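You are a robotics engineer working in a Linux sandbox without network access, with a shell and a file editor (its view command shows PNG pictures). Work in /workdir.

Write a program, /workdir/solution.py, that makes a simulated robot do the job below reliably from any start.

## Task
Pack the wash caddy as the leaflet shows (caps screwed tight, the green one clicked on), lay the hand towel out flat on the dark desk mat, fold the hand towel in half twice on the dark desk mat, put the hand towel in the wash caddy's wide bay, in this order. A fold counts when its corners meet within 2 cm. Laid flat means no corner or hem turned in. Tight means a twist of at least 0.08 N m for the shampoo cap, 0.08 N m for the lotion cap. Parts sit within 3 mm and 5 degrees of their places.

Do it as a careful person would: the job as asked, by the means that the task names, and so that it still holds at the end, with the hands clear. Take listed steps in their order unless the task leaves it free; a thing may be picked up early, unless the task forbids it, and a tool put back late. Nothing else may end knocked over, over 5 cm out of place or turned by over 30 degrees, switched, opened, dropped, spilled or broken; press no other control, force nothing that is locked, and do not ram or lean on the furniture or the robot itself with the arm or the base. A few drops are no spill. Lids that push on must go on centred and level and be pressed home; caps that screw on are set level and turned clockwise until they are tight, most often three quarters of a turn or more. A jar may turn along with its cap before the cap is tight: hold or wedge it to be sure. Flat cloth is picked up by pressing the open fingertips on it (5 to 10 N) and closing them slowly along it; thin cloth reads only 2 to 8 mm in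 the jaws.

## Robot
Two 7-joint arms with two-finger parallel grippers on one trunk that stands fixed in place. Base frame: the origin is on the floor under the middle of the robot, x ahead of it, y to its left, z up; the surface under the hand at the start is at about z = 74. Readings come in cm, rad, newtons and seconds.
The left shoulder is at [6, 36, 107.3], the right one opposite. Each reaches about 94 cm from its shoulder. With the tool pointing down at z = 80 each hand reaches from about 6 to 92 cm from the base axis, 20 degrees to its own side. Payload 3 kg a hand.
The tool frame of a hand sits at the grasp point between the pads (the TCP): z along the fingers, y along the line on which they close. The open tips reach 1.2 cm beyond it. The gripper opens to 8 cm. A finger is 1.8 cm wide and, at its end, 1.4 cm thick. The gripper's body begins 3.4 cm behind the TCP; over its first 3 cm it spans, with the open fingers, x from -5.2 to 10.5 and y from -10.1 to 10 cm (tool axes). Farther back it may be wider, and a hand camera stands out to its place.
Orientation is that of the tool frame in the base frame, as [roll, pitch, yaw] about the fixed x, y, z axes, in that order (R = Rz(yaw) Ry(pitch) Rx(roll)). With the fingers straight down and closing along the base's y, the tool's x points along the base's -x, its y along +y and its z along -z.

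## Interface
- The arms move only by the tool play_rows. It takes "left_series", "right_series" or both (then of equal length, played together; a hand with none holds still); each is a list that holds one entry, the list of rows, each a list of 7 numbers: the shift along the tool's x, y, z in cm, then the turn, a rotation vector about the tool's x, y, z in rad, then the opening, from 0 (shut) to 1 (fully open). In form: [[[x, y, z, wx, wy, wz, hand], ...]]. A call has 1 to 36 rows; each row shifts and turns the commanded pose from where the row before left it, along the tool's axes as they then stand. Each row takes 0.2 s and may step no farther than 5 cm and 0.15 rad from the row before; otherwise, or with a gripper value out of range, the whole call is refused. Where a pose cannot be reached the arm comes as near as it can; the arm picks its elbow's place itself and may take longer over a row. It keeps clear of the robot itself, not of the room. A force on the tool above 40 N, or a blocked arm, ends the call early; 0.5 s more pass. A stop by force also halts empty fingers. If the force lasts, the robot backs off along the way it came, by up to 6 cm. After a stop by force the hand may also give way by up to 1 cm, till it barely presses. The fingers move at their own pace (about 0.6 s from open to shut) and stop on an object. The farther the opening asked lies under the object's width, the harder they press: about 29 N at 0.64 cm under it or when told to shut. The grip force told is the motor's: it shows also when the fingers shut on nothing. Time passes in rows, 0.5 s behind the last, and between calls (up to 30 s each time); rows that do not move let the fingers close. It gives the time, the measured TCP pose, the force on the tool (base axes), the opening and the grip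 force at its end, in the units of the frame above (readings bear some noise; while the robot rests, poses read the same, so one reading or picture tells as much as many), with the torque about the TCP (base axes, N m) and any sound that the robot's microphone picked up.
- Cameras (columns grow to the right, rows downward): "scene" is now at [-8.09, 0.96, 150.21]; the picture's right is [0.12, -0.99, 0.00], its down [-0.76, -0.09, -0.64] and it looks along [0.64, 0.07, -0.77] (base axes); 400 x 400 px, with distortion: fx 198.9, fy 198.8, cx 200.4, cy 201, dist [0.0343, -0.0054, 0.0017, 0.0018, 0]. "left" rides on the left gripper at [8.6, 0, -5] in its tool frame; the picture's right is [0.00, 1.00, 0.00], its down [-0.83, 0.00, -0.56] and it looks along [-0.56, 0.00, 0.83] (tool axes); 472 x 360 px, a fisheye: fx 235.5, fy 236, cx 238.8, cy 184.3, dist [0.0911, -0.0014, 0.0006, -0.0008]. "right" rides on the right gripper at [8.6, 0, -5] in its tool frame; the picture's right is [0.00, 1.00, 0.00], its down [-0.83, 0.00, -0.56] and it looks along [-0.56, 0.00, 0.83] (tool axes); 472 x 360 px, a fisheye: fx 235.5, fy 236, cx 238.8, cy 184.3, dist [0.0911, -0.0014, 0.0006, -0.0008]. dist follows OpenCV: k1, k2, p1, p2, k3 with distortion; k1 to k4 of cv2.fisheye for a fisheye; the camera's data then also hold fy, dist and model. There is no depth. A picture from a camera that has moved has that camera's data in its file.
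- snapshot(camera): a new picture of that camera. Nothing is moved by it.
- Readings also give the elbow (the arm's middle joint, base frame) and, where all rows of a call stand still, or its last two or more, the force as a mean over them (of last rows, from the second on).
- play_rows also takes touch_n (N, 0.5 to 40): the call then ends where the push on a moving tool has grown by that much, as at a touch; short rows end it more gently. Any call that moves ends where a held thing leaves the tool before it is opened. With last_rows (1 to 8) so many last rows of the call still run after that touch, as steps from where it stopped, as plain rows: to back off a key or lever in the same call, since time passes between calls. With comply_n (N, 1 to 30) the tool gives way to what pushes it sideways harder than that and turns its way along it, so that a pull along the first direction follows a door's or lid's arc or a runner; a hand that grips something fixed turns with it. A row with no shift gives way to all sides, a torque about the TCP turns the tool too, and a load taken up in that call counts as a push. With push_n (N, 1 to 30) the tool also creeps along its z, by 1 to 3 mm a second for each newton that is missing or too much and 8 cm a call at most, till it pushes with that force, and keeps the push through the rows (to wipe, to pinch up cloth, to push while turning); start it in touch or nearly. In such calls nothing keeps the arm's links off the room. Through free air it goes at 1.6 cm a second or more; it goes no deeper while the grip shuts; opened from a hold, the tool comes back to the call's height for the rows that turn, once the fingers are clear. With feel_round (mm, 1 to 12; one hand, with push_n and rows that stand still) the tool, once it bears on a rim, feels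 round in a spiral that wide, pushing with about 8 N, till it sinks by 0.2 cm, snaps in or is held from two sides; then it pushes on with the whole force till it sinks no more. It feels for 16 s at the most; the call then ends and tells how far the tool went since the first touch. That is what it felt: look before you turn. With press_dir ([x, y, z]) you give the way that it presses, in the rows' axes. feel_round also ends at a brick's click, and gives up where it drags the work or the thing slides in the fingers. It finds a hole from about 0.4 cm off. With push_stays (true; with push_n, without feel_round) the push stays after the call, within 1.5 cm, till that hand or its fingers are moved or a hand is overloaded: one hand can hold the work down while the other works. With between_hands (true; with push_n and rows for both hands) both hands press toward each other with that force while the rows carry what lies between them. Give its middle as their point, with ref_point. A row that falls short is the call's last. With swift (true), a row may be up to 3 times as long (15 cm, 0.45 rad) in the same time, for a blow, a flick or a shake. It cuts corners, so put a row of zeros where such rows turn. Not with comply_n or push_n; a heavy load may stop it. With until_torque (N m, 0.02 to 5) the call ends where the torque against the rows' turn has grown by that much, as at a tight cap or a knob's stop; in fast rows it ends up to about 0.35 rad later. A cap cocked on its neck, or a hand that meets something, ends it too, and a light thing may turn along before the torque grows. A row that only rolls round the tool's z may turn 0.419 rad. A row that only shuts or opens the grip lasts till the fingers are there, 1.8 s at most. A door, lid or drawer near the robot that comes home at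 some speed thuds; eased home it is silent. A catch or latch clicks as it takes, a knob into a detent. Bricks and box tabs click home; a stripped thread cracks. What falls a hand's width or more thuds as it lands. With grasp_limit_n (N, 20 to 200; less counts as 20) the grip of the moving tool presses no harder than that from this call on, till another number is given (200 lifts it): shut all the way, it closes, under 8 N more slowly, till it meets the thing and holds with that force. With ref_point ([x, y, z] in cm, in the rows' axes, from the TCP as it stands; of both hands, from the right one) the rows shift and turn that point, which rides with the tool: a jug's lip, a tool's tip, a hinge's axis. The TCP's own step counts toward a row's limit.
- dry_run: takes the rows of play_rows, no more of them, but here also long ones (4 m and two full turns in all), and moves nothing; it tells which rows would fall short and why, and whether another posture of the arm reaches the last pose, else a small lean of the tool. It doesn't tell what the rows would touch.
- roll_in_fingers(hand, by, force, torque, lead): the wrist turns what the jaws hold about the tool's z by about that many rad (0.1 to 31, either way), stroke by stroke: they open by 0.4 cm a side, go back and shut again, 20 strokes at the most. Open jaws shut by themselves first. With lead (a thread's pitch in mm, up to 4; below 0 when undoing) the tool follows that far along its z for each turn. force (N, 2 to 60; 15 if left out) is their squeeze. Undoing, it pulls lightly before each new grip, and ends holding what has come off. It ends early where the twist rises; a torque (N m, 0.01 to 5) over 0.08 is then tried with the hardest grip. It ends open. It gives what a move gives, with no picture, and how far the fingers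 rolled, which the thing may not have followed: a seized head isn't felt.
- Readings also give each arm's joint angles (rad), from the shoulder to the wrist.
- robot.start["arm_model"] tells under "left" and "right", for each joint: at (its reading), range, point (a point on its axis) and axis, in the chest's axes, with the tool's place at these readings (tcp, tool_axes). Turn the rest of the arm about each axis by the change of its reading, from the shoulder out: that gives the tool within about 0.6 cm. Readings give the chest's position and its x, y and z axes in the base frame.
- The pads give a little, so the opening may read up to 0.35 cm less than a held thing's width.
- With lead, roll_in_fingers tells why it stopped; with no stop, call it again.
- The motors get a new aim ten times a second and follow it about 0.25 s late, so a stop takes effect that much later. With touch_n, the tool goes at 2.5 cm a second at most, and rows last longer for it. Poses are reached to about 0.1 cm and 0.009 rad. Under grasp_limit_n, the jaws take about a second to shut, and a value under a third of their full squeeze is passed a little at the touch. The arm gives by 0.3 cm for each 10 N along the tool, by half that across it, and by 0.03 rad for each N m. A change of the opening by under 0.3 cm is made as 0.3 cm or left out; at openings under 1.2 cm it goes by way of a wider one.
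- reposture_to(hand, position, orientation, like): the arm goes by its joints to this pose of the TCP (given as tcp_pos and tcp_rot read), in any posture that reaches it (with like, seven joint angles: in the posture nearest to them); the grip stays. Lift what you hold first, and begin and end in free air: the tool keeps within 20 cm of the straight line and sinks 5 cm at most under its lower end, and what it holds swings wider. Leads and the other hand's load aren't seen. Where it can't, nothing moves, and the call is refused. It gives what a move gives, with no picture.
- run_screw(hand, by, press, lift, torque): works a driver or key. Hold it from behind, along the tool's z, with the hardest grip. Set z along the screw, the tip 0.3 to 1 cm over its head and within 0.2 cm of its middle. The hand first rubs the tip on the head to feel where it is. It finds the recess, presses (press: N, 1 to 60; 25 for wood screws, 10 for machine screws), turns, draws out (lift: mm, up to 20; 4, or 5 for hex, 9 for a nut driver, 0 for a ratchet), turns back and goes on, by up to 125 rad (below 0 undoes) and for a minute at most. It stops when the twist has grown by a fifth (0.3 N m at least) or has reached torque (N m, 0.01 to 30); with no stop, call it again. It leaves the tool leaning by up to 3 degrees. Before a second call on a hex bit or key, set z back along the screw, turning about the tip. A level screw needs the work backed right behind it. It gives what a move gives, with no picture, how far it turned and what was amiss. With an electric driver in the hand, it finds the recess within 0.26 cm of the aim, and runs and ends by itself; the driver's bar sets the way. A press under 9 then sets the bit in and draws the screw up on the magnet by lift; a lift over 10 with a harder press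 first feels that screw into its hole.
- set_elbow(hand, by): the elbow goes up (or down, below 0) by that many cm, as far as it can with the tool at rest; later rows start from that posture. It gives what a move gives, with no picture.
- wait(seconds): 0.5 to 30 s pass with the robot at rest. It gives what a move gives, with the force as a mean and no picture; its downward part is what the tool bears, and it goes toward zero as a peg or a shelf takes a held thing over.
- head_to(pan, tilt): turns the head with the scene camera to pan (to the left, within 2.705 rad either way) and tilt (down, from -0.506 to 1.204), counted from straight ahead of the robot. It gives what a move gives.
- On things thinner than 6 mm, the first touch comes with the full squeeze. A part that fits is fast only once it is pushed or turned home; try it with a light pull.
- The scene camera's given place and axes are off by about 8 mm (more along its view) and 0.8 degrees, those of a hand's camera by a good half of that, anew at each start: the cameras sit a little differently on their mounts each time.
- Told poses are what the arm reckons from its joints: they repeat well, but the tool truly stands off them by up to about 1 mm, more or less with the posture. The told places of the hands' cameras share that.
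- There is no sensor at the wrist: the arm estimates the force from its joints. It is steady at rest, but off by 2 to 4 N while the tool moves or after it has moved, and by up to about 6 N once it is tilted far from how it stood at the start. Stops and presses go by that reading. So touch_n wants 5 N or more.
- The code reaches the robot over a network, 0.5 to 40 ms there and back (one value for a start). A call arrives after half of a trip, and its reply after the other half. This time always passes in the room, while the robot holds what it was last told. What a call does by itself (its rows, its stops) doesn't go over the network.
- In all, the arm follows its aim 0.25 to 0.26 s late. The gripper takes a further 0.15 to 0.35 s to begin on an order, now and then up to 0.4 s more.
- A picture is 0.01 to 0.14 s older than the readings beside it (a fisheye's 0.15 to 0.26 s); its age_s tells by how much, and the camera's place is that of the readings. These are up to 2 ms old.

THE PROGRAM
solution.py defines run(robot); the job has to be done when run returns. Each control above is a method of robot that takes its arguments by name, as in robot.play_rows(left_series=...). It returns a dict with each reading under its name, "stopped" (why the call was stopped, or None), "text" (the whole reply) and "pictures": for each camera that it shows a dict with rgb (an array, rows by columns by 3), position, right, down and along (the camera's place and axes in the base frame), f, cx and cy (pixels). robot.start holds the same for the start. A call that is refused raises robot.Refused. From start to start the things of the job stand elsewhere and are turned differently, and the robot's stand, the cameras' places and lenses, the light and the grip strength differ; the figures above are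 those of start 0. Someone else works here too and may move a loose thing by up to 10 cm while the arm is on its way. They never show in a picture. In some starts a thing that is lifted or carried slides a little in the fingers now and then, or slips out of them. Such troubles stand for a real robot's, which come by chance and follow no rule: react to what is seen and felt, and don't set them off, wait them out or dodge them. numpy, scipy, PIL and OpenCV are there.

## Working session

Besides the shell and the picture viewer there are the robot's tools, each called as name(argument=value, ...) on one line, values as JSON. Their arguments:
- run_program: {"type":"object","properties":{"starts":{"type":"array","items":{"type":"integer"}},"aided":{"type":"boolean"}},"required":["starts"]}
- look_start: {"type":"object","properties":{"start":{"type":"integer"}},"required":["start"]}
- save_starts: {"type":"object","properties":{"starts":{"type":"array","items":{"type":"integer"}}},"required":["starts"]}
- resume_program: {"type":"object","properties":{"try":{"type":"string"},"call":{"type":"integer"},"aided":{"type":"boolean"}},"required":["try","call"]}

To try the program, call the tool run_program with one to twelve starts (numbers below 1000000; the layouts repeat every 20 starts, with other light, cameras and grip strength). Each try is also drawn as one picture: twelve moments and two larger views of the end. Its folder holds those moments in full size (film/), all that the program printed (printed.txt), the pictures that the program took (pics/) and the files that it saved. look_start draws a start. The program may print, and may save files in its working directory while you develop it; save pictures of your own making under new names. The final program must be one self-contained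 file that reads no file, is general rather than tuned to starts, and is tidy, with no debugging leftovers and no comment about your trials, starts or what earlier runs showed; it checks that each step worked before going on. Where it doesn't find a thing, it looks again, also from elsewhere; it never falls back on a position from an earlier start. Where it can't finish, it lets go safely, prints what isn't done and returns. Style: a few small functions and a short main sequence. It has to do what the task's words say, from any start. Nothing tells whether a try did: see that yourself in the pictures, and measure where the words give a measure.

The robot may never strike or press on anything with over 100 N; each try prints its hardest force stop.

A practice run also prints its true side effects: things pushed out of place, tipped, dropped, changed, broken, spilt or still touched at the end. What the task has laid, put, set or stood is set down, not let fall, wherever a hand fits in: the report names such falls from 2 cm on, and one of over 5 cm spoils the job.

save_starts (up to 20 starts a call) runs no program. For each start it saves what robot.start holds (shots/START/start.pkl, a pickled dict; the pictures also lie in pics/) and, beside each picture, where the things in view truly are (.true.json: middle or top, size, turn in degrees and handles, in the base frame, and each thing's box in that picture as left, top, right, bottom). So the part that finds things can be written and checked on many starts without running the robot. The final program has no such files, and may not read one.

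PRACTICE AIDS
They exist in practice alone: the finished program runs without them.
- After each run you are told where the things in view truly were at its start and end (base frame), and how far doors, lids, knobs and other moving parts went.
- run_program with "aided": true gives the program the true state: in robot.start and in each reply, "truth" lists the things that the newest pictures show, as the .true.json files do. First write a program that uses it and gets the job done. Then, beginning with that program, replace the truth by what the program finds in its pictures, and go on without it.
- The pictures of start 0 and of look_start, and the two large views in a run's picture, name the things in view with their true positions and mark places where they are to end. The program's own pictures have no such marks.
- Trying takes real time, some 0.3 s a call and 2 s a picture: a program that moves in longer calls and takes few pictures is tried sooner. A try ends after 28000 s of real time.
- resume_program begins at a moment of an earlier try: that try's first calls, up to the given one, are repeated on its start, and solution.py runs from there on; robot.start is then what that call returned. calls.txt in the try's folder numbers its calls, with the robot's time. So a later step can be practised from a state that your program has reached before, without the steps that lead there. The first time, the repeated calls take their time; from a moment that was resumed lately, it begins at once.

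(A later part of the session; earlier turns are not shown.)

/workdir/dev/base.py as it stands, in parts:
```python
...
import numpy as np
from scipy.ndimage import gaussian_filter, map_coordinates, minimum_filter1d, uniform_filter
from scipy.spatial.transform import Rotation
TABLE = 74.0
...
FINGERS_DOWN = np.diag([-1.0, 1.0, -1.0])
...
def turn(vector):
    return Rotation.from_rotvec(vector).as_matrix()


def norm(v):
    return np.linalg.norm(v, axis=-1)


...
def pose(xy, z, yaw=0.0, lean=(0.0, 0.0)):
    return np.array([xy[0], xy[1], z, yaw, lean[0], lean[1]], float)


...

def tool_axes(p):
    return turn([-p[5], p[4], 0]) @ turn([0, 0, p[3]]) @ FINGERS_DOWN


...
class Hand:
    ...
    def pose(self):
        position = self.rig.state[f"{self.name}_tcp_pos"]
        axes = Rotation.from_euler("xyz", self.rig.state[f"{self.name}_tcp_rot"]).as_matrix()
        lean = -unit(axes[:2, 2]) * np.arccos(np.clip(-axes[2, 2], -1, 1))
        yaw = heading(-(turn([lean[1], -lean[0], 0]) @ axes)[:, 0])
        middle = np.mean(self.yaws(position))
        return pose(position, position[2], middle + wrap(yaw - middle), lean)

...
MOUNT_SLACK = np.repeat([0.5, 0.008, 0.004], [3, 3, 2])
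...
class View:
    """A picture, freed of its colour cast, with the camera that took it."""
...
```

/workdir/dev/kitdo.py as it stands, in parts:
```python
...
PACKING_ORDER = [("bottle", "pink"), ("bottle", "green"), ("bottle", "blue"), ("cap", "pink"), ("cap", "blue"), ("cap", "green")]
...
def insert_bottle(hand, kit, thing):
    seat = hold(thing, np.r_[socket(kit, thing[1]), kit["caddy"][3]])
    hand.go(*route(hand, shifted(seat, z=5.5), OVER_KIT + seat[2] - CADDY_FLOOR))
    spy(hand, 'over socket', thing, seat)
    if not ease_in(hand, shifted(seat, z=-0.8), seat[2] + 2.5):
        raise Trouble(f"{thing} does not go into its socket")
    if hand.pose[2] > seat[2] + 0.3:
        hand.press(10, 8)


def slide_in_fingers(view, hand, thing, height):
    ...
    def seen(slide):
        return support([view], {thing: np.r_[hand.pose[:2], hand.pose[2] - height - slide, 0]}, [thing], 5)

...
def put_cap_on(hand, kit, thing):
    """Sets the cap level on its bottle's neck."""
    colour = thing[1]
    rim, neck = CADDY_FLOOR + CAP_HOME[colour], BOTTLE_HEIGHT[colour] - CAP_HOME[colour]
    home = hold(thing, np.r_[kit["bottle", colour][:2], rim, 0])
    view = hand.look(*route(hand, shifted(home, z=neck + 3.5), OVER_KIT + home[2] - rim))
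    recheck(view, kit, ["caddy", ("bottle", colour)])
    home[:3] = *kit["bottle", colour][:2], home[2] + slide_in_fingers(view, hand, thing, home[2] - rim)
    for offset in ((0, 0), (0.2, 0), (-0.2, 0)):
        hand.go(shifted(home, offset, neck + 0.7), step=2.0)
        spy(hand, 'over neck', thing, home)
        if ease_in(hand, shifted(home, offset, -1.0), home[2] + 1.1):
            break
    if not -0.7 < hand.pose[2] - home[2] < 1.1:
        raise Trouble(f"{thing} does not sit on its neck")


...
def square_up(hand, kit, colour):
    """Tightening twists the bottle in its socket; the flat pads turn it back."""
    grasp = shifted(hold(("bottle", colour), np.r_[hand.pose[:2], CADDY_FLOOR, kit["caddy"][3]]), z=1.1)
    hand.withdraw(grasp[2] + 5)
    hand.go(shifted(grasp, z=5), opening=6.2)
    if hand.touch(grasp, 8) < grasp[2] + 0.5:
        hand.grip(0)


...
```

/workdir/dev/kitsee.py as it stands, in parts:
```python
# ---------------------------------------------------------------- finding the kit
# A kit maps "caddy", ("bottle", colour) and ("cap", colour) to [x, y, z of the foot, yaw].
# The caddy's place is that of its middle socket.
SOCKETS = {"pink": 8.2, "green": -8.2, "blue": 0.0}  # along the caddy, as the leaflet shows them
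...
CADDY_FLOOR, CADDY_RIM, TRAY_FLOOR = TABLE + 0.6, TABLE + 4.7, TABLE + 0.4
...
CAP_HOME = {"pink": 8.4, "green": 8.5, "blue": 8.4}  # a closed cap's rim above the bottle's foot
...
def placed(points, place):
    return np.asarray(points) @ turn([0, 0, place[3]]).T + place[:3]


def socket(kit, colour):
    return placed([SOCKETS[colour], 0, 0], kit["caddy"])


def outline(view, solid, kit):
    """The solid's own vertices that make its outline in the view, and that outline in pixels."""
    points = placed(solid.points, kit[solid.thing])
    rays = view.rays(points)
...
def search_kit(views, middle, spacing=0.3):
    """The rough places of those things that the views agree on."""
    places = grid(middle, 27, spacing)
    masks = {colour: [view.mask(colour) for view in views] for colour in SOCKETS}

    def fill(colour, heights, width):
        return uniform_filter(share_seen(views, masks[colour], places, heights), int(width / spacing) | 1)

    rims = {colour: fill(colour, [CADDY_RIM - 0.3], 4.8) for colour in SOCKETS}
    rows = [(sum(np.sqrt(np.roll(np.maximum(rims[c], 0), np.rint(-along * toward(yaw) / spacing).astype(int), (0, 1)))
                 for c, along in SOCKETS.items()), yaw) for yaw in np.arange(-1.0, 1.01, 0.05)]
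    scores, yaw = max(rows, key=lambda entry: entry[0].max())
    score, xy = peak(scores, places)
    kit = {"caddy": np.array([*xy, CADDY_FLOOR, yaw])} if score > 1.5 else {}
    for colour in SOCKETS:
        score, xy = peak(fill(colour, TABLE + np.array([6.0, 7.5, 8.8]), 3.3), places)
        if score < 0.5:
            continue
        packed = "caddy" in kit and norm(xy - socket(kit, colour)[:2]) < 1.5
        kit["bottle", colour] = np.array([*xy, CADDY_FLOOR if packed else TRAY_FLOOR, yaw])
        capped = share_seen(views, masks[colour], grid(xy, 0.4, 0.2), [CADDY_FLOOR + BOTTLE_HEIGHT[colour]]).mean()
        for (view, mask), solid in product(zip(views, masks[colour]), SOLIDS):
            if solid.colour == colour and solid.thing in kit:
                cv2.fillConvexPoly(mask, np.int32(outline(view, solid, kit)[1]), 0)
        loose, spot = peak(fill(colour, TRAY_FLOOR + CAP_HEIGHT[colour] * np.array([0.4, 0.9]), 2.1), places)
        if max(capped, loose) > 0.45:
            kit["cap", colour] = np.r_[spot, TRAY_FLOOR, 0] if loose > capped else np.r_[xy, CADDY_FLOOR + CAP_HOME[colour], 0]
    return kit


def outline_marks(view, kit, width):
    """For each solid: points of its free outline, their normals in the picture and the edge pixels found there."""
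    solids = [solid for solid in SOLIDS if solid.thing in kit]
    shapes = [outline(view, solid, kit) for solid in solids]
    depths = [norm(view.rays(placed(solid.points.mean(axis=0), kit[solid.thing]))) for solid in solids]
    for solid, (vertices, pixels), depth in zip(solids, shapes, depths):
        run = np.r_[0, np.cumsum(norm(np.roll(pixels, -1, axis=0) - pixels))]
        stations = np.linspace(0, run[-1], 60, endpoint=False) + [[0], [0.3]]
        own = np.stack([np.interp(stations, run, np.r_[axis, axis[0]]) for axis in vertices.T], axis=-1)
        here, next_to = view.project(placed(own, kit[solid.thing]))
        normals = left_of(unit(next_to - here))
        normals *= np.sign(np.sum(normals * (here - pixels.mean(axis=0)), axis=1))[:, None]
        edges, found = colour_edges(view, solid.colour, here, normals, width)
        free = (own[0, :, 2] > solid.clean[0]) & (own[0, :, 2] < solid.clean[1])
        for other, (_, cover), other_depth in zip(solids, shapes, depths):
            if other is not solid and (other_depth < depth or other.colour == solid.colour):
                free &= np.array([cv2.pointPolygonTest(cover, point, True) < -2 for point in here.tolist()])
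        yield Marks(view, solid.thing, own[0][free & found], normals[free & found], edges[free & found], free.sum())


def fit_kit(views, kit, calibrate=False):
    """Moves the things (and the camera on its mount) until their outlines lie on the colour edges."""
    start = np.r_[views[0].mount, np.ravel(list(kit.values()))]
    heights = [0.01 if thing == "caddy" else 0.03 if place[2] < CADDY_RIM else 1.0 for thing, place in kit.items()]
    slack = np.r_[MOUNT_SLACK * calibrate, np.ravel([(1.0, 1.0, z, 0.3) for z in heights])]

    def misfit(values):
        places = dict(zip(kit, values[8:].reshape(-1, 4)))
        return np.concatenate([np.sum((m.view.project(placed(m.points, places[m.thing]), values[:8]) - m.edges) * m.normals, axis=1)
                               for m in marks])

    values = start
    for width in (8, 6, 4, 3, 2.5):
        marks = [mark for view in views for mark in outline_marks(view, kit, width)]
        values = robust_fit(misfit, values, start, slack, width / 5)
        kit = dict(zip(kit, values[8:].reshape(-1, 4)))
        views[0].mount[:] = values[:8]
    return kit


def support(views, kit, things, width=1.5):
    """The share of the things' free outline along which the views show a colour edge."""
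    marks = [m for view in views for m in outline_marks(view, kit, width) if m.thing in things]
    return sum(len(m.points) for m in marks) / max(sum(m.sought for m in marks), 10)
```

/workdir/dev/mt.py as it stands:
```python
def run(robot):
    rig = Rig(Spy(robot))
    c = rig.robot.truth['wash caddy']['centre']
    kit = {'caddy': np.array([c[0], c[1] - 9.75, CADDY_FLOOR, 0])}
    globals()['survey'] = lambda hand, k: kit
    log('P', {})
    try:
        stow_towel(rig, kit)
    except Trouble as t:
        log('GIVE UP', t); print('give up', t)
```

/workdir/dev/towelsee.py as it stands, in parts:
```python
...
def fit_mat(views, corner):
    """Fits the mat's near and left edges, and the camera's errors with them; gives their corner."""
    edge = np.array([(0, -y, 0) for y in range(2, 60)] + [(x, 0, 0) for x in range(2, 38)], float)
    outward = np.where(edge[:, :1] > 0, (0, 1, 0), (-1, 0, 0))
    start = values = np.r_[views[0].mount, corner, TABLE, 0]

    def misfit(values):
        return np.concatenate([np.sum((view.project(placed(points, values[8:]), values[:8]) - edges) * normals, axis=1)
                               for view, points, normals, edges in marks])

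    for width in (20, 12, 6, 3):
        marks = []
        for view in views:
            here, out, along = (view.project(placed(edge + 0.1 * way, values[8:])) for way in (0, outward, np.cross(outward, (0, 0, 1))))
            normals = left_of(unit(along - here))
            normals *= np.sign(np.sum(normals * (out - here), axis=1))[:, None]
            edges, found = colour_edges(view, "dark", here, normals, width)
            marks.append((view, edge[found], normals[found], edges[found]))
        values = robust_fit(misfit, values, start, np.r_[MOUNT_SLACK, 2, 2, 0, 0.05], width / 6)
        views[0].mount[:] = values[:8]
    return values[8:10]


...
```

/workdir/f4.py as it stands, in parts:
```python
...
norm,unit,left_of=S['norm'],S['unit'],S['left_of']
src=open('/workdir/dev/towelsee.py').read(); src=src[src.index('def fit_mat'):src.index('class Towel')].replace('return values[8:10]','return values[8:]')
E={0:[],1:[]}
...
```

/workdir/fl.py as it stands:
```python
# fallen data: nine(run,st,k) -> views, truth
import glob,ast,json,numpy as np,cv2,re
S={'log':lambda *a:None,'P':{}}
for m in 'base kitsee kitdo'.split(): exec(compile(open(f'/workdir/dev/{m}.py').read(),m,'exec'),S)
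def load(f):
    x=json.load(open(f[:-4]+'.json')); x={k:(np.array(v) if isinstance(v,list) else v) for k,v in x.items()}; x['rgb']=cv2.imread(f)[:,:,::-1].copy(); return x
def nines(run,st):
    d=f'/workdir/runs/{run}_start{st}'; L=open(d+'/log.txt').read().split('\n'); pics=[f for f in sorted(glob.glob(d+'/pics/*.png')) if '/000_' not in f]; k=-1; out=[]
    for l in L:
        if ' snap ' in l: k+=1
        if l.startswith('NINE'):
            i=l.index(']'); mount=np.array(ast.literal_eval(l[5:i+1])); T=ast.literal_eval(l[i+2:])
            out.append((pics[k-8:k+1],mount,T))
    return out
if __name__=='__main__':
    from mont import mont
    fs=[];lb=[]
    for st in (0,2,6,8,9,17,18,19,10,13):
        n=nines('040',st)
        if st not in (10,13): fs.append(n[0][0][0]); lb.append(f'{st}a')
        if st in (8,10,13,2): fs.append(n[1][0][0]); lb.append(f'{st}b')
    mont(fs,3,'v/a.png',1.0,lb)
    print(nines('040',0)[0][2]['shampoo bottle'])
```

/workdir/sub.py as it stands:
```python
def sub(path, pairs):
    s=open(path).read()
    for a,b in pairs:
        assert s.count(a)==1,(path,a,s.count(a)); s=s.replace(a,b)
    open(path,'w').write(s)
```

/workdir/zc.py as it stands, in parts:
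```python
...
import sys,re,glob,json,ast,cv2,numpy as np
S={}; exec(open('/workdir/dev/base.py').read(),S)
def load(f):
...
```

View /workdir/v/a.png

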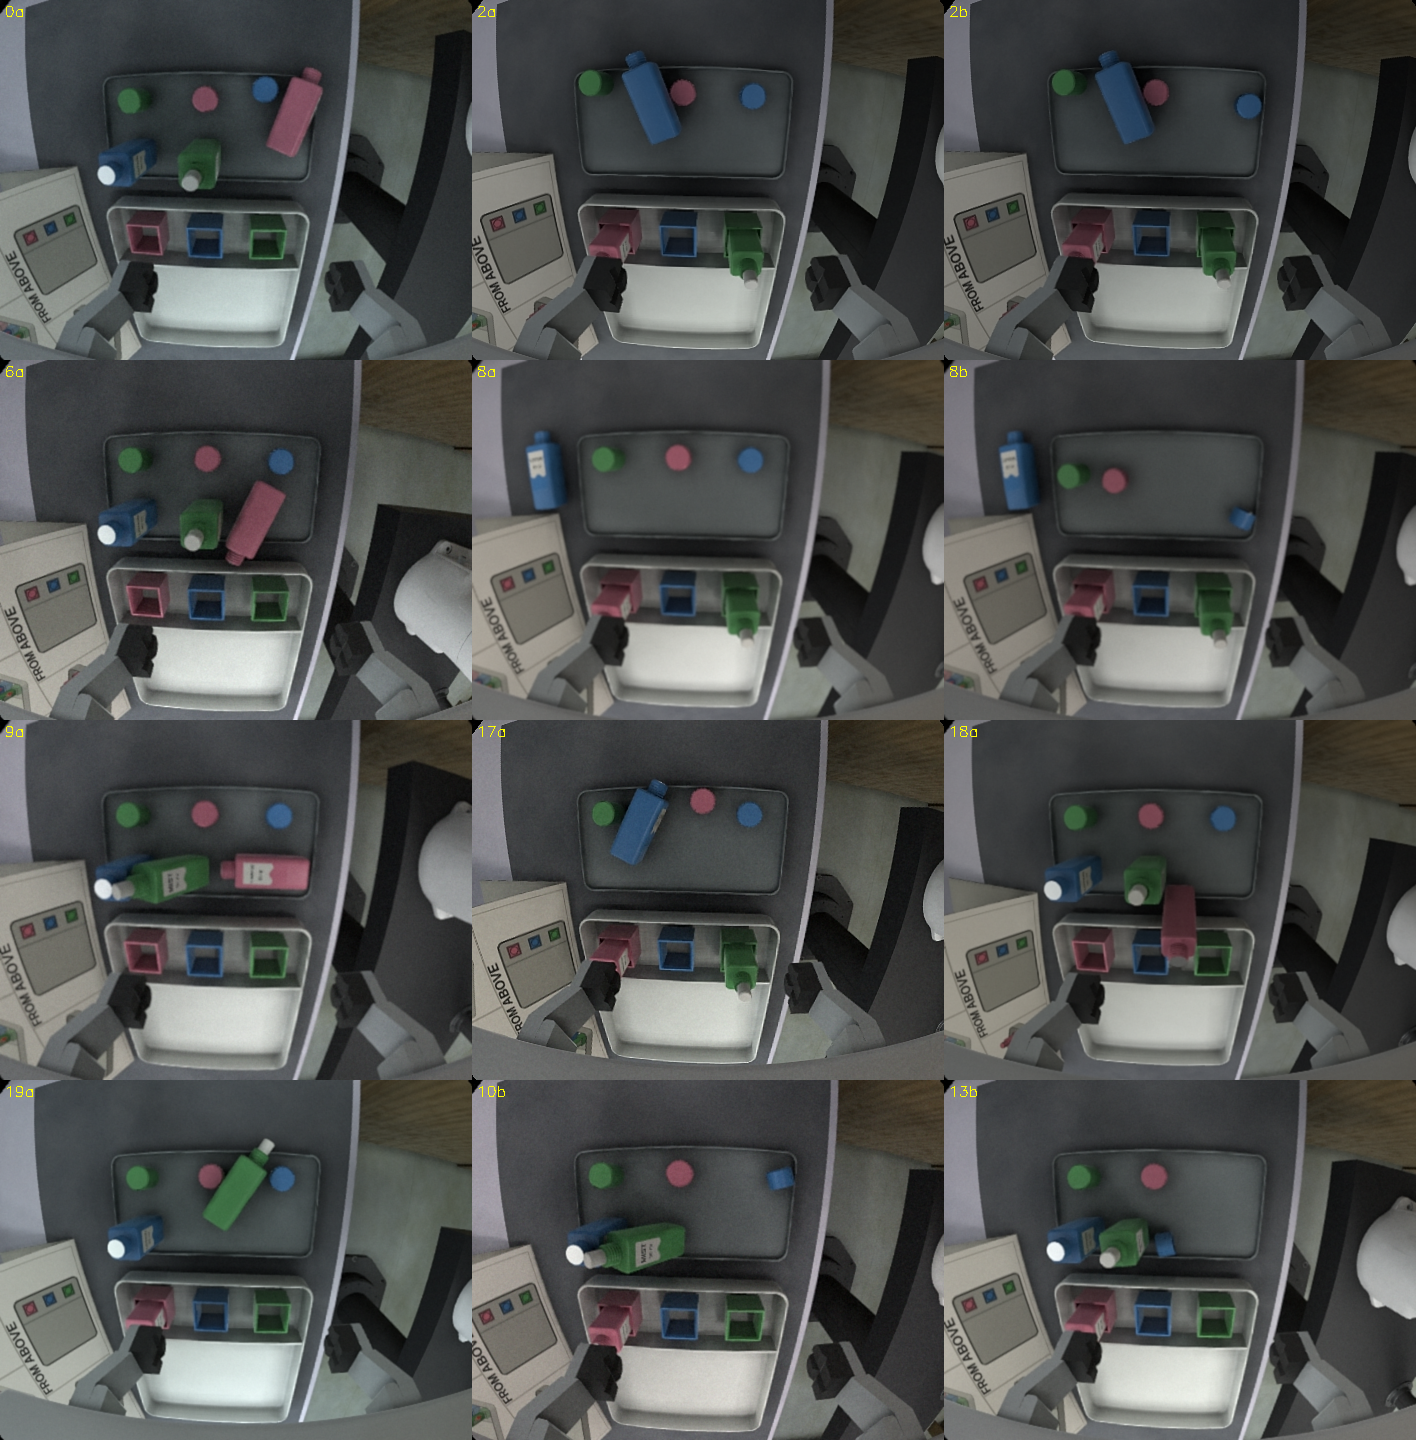

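```bash
cd /workdir && cp dev/kitsee.py dev/kitsee_039.py && cp dev/kitdo.py dev/kitdo_039.py && cp dev/towelsee.py dev/towelsee_039.py && cp dev/base.py dev/base_039.py && python3 - <<'E'
from sub import sub
sub('dev/base.py',[
('''def tool_axes(p):
    return turn([-p[5], p[4], 0]) @ turn([0, 0, p[3]]) @ FINGERS_DOWN
''','''def attitude(p):
    return turn([-p[5], p[4], 0]) @ turn([0, 0, p[3]])


def tool_axes(p):
    return attitude(p) @ FINGERS_DOWN
'''),
('gaussian_filter, map_coordinates','gaussian_filter, label, map_coordinates'),
])
sub('dev/towelsee.py',[
('np.r_[views[0].mount, corner, TABLE, 0]','np.r_[views[0].mount, pose(corner, TABLE)]'),
('np.r_[MOUNT_SLACK, 2, 2, 0, 0.05]','np.r_[MOUNT_SLACK, pose((2, 2), 0, 0.05)]'),
])
sub('dev/kitsee.py',[
('''to [x, y, z of the foot, yaw].''','''to the poses of their feet.'''),
('''np.asarray(points) @ turn([0, 0, place[3]]).T + place[:3]''','''np.asarray(points) @ attitude(place).T + place[:3]'''),
('''def socket(kit, colour):
    return placed([SOCKETS[colour], 0, 0], kit["caddy"])
''','''def socket(kit, colour):
    return np.r_[placed([SOCKETS[colour], 0, 0], kit["caddy"]), kit["caddy"][3:]]


def has_fallen(place):
    return norm(place[4:]) > 0
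'''),
('np.array([*xy, CADDY_FLOOR, yaw])','pose(xy, CADDY_FLOOR, yaw)'),
('np.array([*xy, CADDY_FLOOR if packed else TRAY_FLOOR, yaw])','pose(xy, CADDY_FLOOR if packed else TRAY_FLOOR, yaw)'),
('''        if score < 0.5:
            continue
        packed = "caddy" in kit and norm(xy - socket(kit, colour)[:2]) < 1.5
        kit["bottle", colour] = pose(xy, CADDY_FLOOR if packed else TRAY_FLOOR, yaw)
''','''        if score < 0.5:
            continue
        packed = "caddy" in kit and norm(xy - socket(kit, colour)[:2]) < 1.5
        kit["bottle", colour] = pose(xy, CADDY_FLOOR if packed else TRAY_FLOOR, yaw)
'''),
('np.r_[spot, TRAY_FLOOR, 0] if loose > capped else np.r_[xy, CADDY_FLOOR + CAP_HOME[colour], 0]','pose(spot, TRAY_FLOOR) if loose > capped else pose(xy, CADDY_FLOOR + CAP_HOME[colour])'),
('''        free = (own[0, :, 2] > solid.clean[0]) & (own[0, :, 2] < solid.clean[1])
''','''        low, high = (-1, 10) if has_fallen(kit[solid.thing]) else solid.clean
        free = (own[0, :, 2] > low) & (own[0, :, 2] < high)
'''),
('''    heights = [0.01 if thing == "caddy" else 0.03 if place[2] < CADDY_RIM else 1.0 for thing, place in kit.items()]
    slack = np.r_[MOUNT_SLACK * calibrate, np.ravel([(1.0, 1.0, z, 0.3) for z in heights])]
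''','''    slack = np.r_[MOUNT_SLACK * calibrate, np.ravel([leeway(*entry) for entry in kit.items()])]
'''),
('''def fit_kit(views, kit, calibrate=False):
''','''def leeway(thing, place):
    """How far each number of the place may be off."""
    if has_fallen(place):
        return pose((1, 1), 1, 0.3, (0.3, 0.3))
    return pose((1, 1), 0.01 if thing == "caddy" else 0.03 if place[2] < CADDY_RIM else 1, 0.3)


def fit_kit(views, kit, calibrate=False):
'''),
('''        places = dict(zip(kit, values[8:].reshape(-1, 4)))''','''        places = dict(zip(kit, values[8:].reshape(-1, 6)))'''),
('''        kit = dict(zip(kit, values[8:].reshape(-1, 4)))''','''        kit = dict(zip(kit, values[8:].reshape(-1, 6)))'''),
])
sub('dev/kitdo.py',[
('np.r_[socket(kit, thing[1]), kit["caddy"][3]]','socket(kit, thing[1])'),
('np.r_[hand.pose[:2], hand.pose[2] - height - slide, 0]','pose(hand.pose, hand.pose[2] - height - slide)'),
('np.r_[kit["bottle", colour][:2], rim, 0]','pose(kit["bottle", colour], rim)'),
('np.r_[hand.pose[:2], CADDY_FLOOR, kit["caddy"][3]]','pose(hand.pose, CADDY_FLOOR, kit["caddy"][3])'),
])
sub('dev/mt.py',[("np.array([c[0], c[1] - 9.75, CADDY_FLOOR, 0])","pose([c[0], c[1] - 9.75], CADDY_FLOOR)")])
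E
cat > f5.py <<'E'
from fl import *
import sys,time
globals().update({k:v for k,v in S.items() if not k.startswith('__')})
NAMES={('bottle','pink'):'shampoo bottle',('bottle','green'):'mist bottle',('bottle','blue'):'lotion bottle',('cap','pink'):'shampoo cap',('cap','green'):'mist cap',('cap','blue'):'lotion cap'}
for st in (0,2,4,6,8,9,10,13,17,18,19):
  for k,(ps,mount,T) in enumerate(nines('040',st)):
    views=[View(load(p),mount) for p in ps]; mid=views[1].camera['position'][:2]+[10,0]
    for n in (3,9):
        kit=search_kit(views[:n],mid); kit=fit_kit(views[:n],kit)
        print(st,k,n,' '.join(f"{t[0][0]}{t[1][0]}:{T[NAMES[t]].get('tilt',0):.0f}/"+(f"{support(views[:n],kit,[t]):.2f}" if t in kit else '----') for t in PACKING_ORDER), f"{support(views[:n],kit,['caddy']):.2f}")
E
python3 f5.py
```

```text
0 0 3 bp:90/0.27 bg:0/0.97 bb:0/0.92 cp:0/0.27 cb:0/0.99 cg:0/0.95 1.00
0 0 9 bp:90/0.16 bg:0/0.93 bb:0/0.95 cp:0/0.99 cb:0/1.00 cg:0/0.96 0.95
0 1 3 bp:90/0.22 bg:0/0.97 bb:0/0.90 cp:0/1.00 cb:0/1.00 cg:0/0.95 0.99
0 1 9 bp:90/0.21 bg:0/0.91 bb:0/0.93 cp:0/0.99 cb:0/1.00 cg:0/0.96 0.95
2 0 3 bp:0/0.84 bg:0/1.00 bb:85/0.12 cp:0/1.00 cb:0/1.00 cg:0/0.96 0.99
2 0 9 bp:0/0.94 bg:0/0.88 bb:85/0.11 cp:0/1.00 cb:0/1.00 cg:0/0.95 0.93
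2 1 3 bp:0/0.81 bg:0/1.00 bb:85/0.21 cp:0/1.00 cb:0/1.00 cg:0/0.98 0.99
2 1 9 bp:0/0.94 bg:0/0.88 bb:85/0.12 cp:0/1.00 cb:0/1.00 cg:0/0.97 0.94
4 0 3 bp:0/0.87 bg:0/0.95 bb:0/0.92 cp:0/1.00 cb:0/1.00 cg:0/0.93 1.00
4 0 9 bp:0/0.94 bg:0/0.92 bb:0/0.95 cp:0/1.00 cb:0/1.00 cg:0/0.94 0.94
4 1 3 bp:0/0.87 bg:0/0.95 bb:0/0.93 cp:0/1.00 cb:0/1.00 cg:0/0.92 1.00
4 1 9 bp:0/0.95 bg:0/0.93 bb:0/0.95 cp:0/1.00 cb:0/1.00 cg:0/0.94 0.94
6 0 3 bp:84/0.25 bg:0/0.96 bb:0/0.93 cp:0/0.50 cb:0/0.99 cg:0/0.95 1.00
6 0 9 bp:84/0.17 bg:0/0.91 bb:0/0.95 cp:0/0.99 cb:0/0.99 cg:0/0.95 0.95
6 1 3 bp:84/0.21 bg:0/0.96 bb:0/0.93 cp:0/0.52 cb:0/1.00 cg:0/0.94 1.00
6 1 9 bp:84/0.16 bg:0/0.91 bb:0/0.95 cp:0/1.00 cb:0/1.00 cg:0/0.96 0.95
8 0 3 bp:0/0.80 bg:0/0.97 bb:90/0.23 cp:0/1.00 cb:0/1.00 cg:0/0.99 0.99
8 0 9 bp:0/0.89 bg:0/0.80 bb:90/0.17 cp:0/0.97 cb:0/1.00 cg:0/0.95 0.92
8 1 3 bp:0/0.80 bg:0/0.97 bb:90/0.23 cp:0/1.00 cb:90/0.70 cg:0/0.99 0.99
8 1 9 bp:0/0.91 bg:0/0.82 bb:90/0.19 cp:0/0.94 cb:90/0.67 cg:0/0.98 0.93
9 0 3 bp:90/0.38 bg:30/0.48 bb:0/0.86 cp:0/1.00 cb:0/1.00 cg:0/0.45 0.99
9 0 9 bp:90/0.19 bg:30/0.41 bb:0/0.92 cp:0/0.95 cb:0/1.00 cg:0/0.30 0.94
9 1 3 bp:90/0.39 bg:30/0.53 bb:0/0.78 cp:0/0.99 cb:0/1.00 cg:0/0.52 0.99
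9 1 9 bp:90/0.14 bg:30/0.49 bb:0/0.91 cp:0/0.92 cb:0/1.00 cg:0/0.34 0.94
10 0 3 bp:0/0.90 bg:33/0.44 bb:0/0.89 cp:0/1.00 cb:0/1.00 cg:0/0.45 1.00
10 0 9 bp:0/0.94 bg:33/0.41 bb:0/0.94 cp:0/1.00 cb:0/1.00 cg:0/0.32 0.94
10 1 3 bp:0/0.88 bg:33/0.48 bb:0/0.87 cp:0/1.00 cb:90/0.70 cg:0/0.44 1.00
10 1 9 bp:0/0.94 bg:33/0.45 bb:0/0.93 cp:0/1.00 cb:90/0.59 cg:0/0.31 0.94
13 0 3 bp:0/0.80 bg:0/0.99 bb:0/0.90 cp:0/1.00 cb:0/1.00 cg:0/0.93 1.00
13 0 9 bp:0/0.93 bg:0/0.96 bb:0/0.95 cp:0/0.96 cb:0/1.00 cg:0/0.94 0.93
13 1 3 bp:0/0.77 bg:0/0.97 bb:0/0.90 cp:0/1.00 cb:90/0.73 cg:0/0.92 1.00
13 1 9 bp:0/0.91 bg:0/0.96 bb:0/0.96 cp:0/0.96 cb:90/0.69 cg:0/0.92 0.93
17 0 3 bp:0/0.73 bg:0/1.00 bb:90/0.29 cp:0/1.00 cb:0/1.00 cg:0/0.90 1.00
17 0 9 bp:0/0.93 bg:0/0.88 bb:90/0.13 cp:0/1.00 cb:0/1.00 cg:0/0.94 0.94
17 1 3 bp:0/0.78 bg:0/1.00 bb:90/0.24 cp:0/1.00 cb:0/1.00 cg:0/0.91 1.00
17 1 9 bp:0/0.92 bg:0/0.87 bb:90/0.14 cp:0/1.00 cb:0/1.00 cg:0/0.94 0.93
18 0 3 bp:23/0.73 bg:0/0.99 bb:0/0.93 cp:0/0.19 cb:0/1.00 cg:0/0.99 1.00
18 0 9 bp:23/0.61 bg:0/0.91 bb:0/0.94 cp:0/0.96 cb:0/1.00 cg:0/0.98 0.94
18 1 3 bp:23/0.71 bg:0/0.97 bb:0/0.93 cp:0/0.09 cb:0/1.00 cg:0/0.99 1.00
18 1 9 bp:23/0.61 bg:0/0.91 bb:0/0.94 cp:0/0.96 cb:0/1.00 cg:0/0.99 0.94
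19 0 3 bp:0/0.82 bg:90/0.19 bb:0/0.95 cp:0/1.00 cb:0/1.00 cg:0/0.99 1.00
19 0 9 bp:0/0.92 bg:90/0.10 bb:0/0.95 cp:0/0.99 cb:0/0.99 cg:0/0.96 0.93
19 1 3 bp:0/0.82 bg:90/0.19 bb:0/0.93 cp:0/1.00 cb:0/1.00 cg:0/0.99 1.00
19 1 9 bp:0/0.92 bg:90/0.09 bb:0/0.96 cp:0/0.99 cb:0/1.00 cg:0/0.95 0.93
```

```bash
cd /workdir && ls dev && wc -l dev/*.py
```

```text
base.py
base_039.py
dbg.py
e1.py
e2.py
e3.py
e4.py
e5.py
e6.py
e7.py
e8.py
e9.py
ex.py
fit0.py
kitdo.py
kitdo_027.py
kitdo_029.py
kitdo_038.py
kitdo_039.py
kitsee.py
kitsee_039.py
main.py
mf.py
mk.py
mont.py
motion.py
mt.py
off.py
offt.py
solution_029.py
solution_039.py
toweldo.py
toweldo_022.py
toweldo_025.py
toweldo_027.py
toweldo_028.py
toweldo_029.py
toweldo_038.py
towelsee.py
towelsee_039.py
x1.py
xd.py
xp.py
xq.py
xt.py
   282 dev/base.py
   278 dev/base_039.py
    70 dev/dbg.py
    24 dev/e1.py
    52 dev/e2.py
   115 dev/e3.py
    14 dev/e4.py
     9 dev/e5.py
    19 dev/e6.py
    17 dev/e7.py
    14 dev/e8.py
    24 dev/e9.py
    33 dev/ex.py
    85 dev/fit0.py
   203 dev/kitdo.py
   175 dev/kitdo_027.py
   187 dev/kitdo_029.py
   192 dev/kitdo_038.py
   203 dev/kitdo_039.py
   148 dev/kitsee.py
   137 dev/kitsee_039.py
    14 dev/main.py
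    11 dev/mf.py
     6 dev/mk.py
    14 dev/mont.py
    97 dev/motion.py
    10 dev/mt.py
     6 dev/off.py
    11 dev/offt.py
  1133 dev/solution_029.py
  1152 dev/solution_039.py
   427 dev/toweldo.py
   369 dev/toweldo_022.py
   379 dev/toweldo_025.py
   403 dev/toweldo_027.py
   425 dev/toweldo_028.py
   423 dev/toweldo_029.py
   423 dev/toweldo_038.py
   109 dev/towelsee.py
   109 dev/towelsee_039.py
    35 dev/x1.py
    33 dev/xd.py
    38 dev/xp.py
    22 dev/xq.py
    56 dev/xt.py
  7986 total
```

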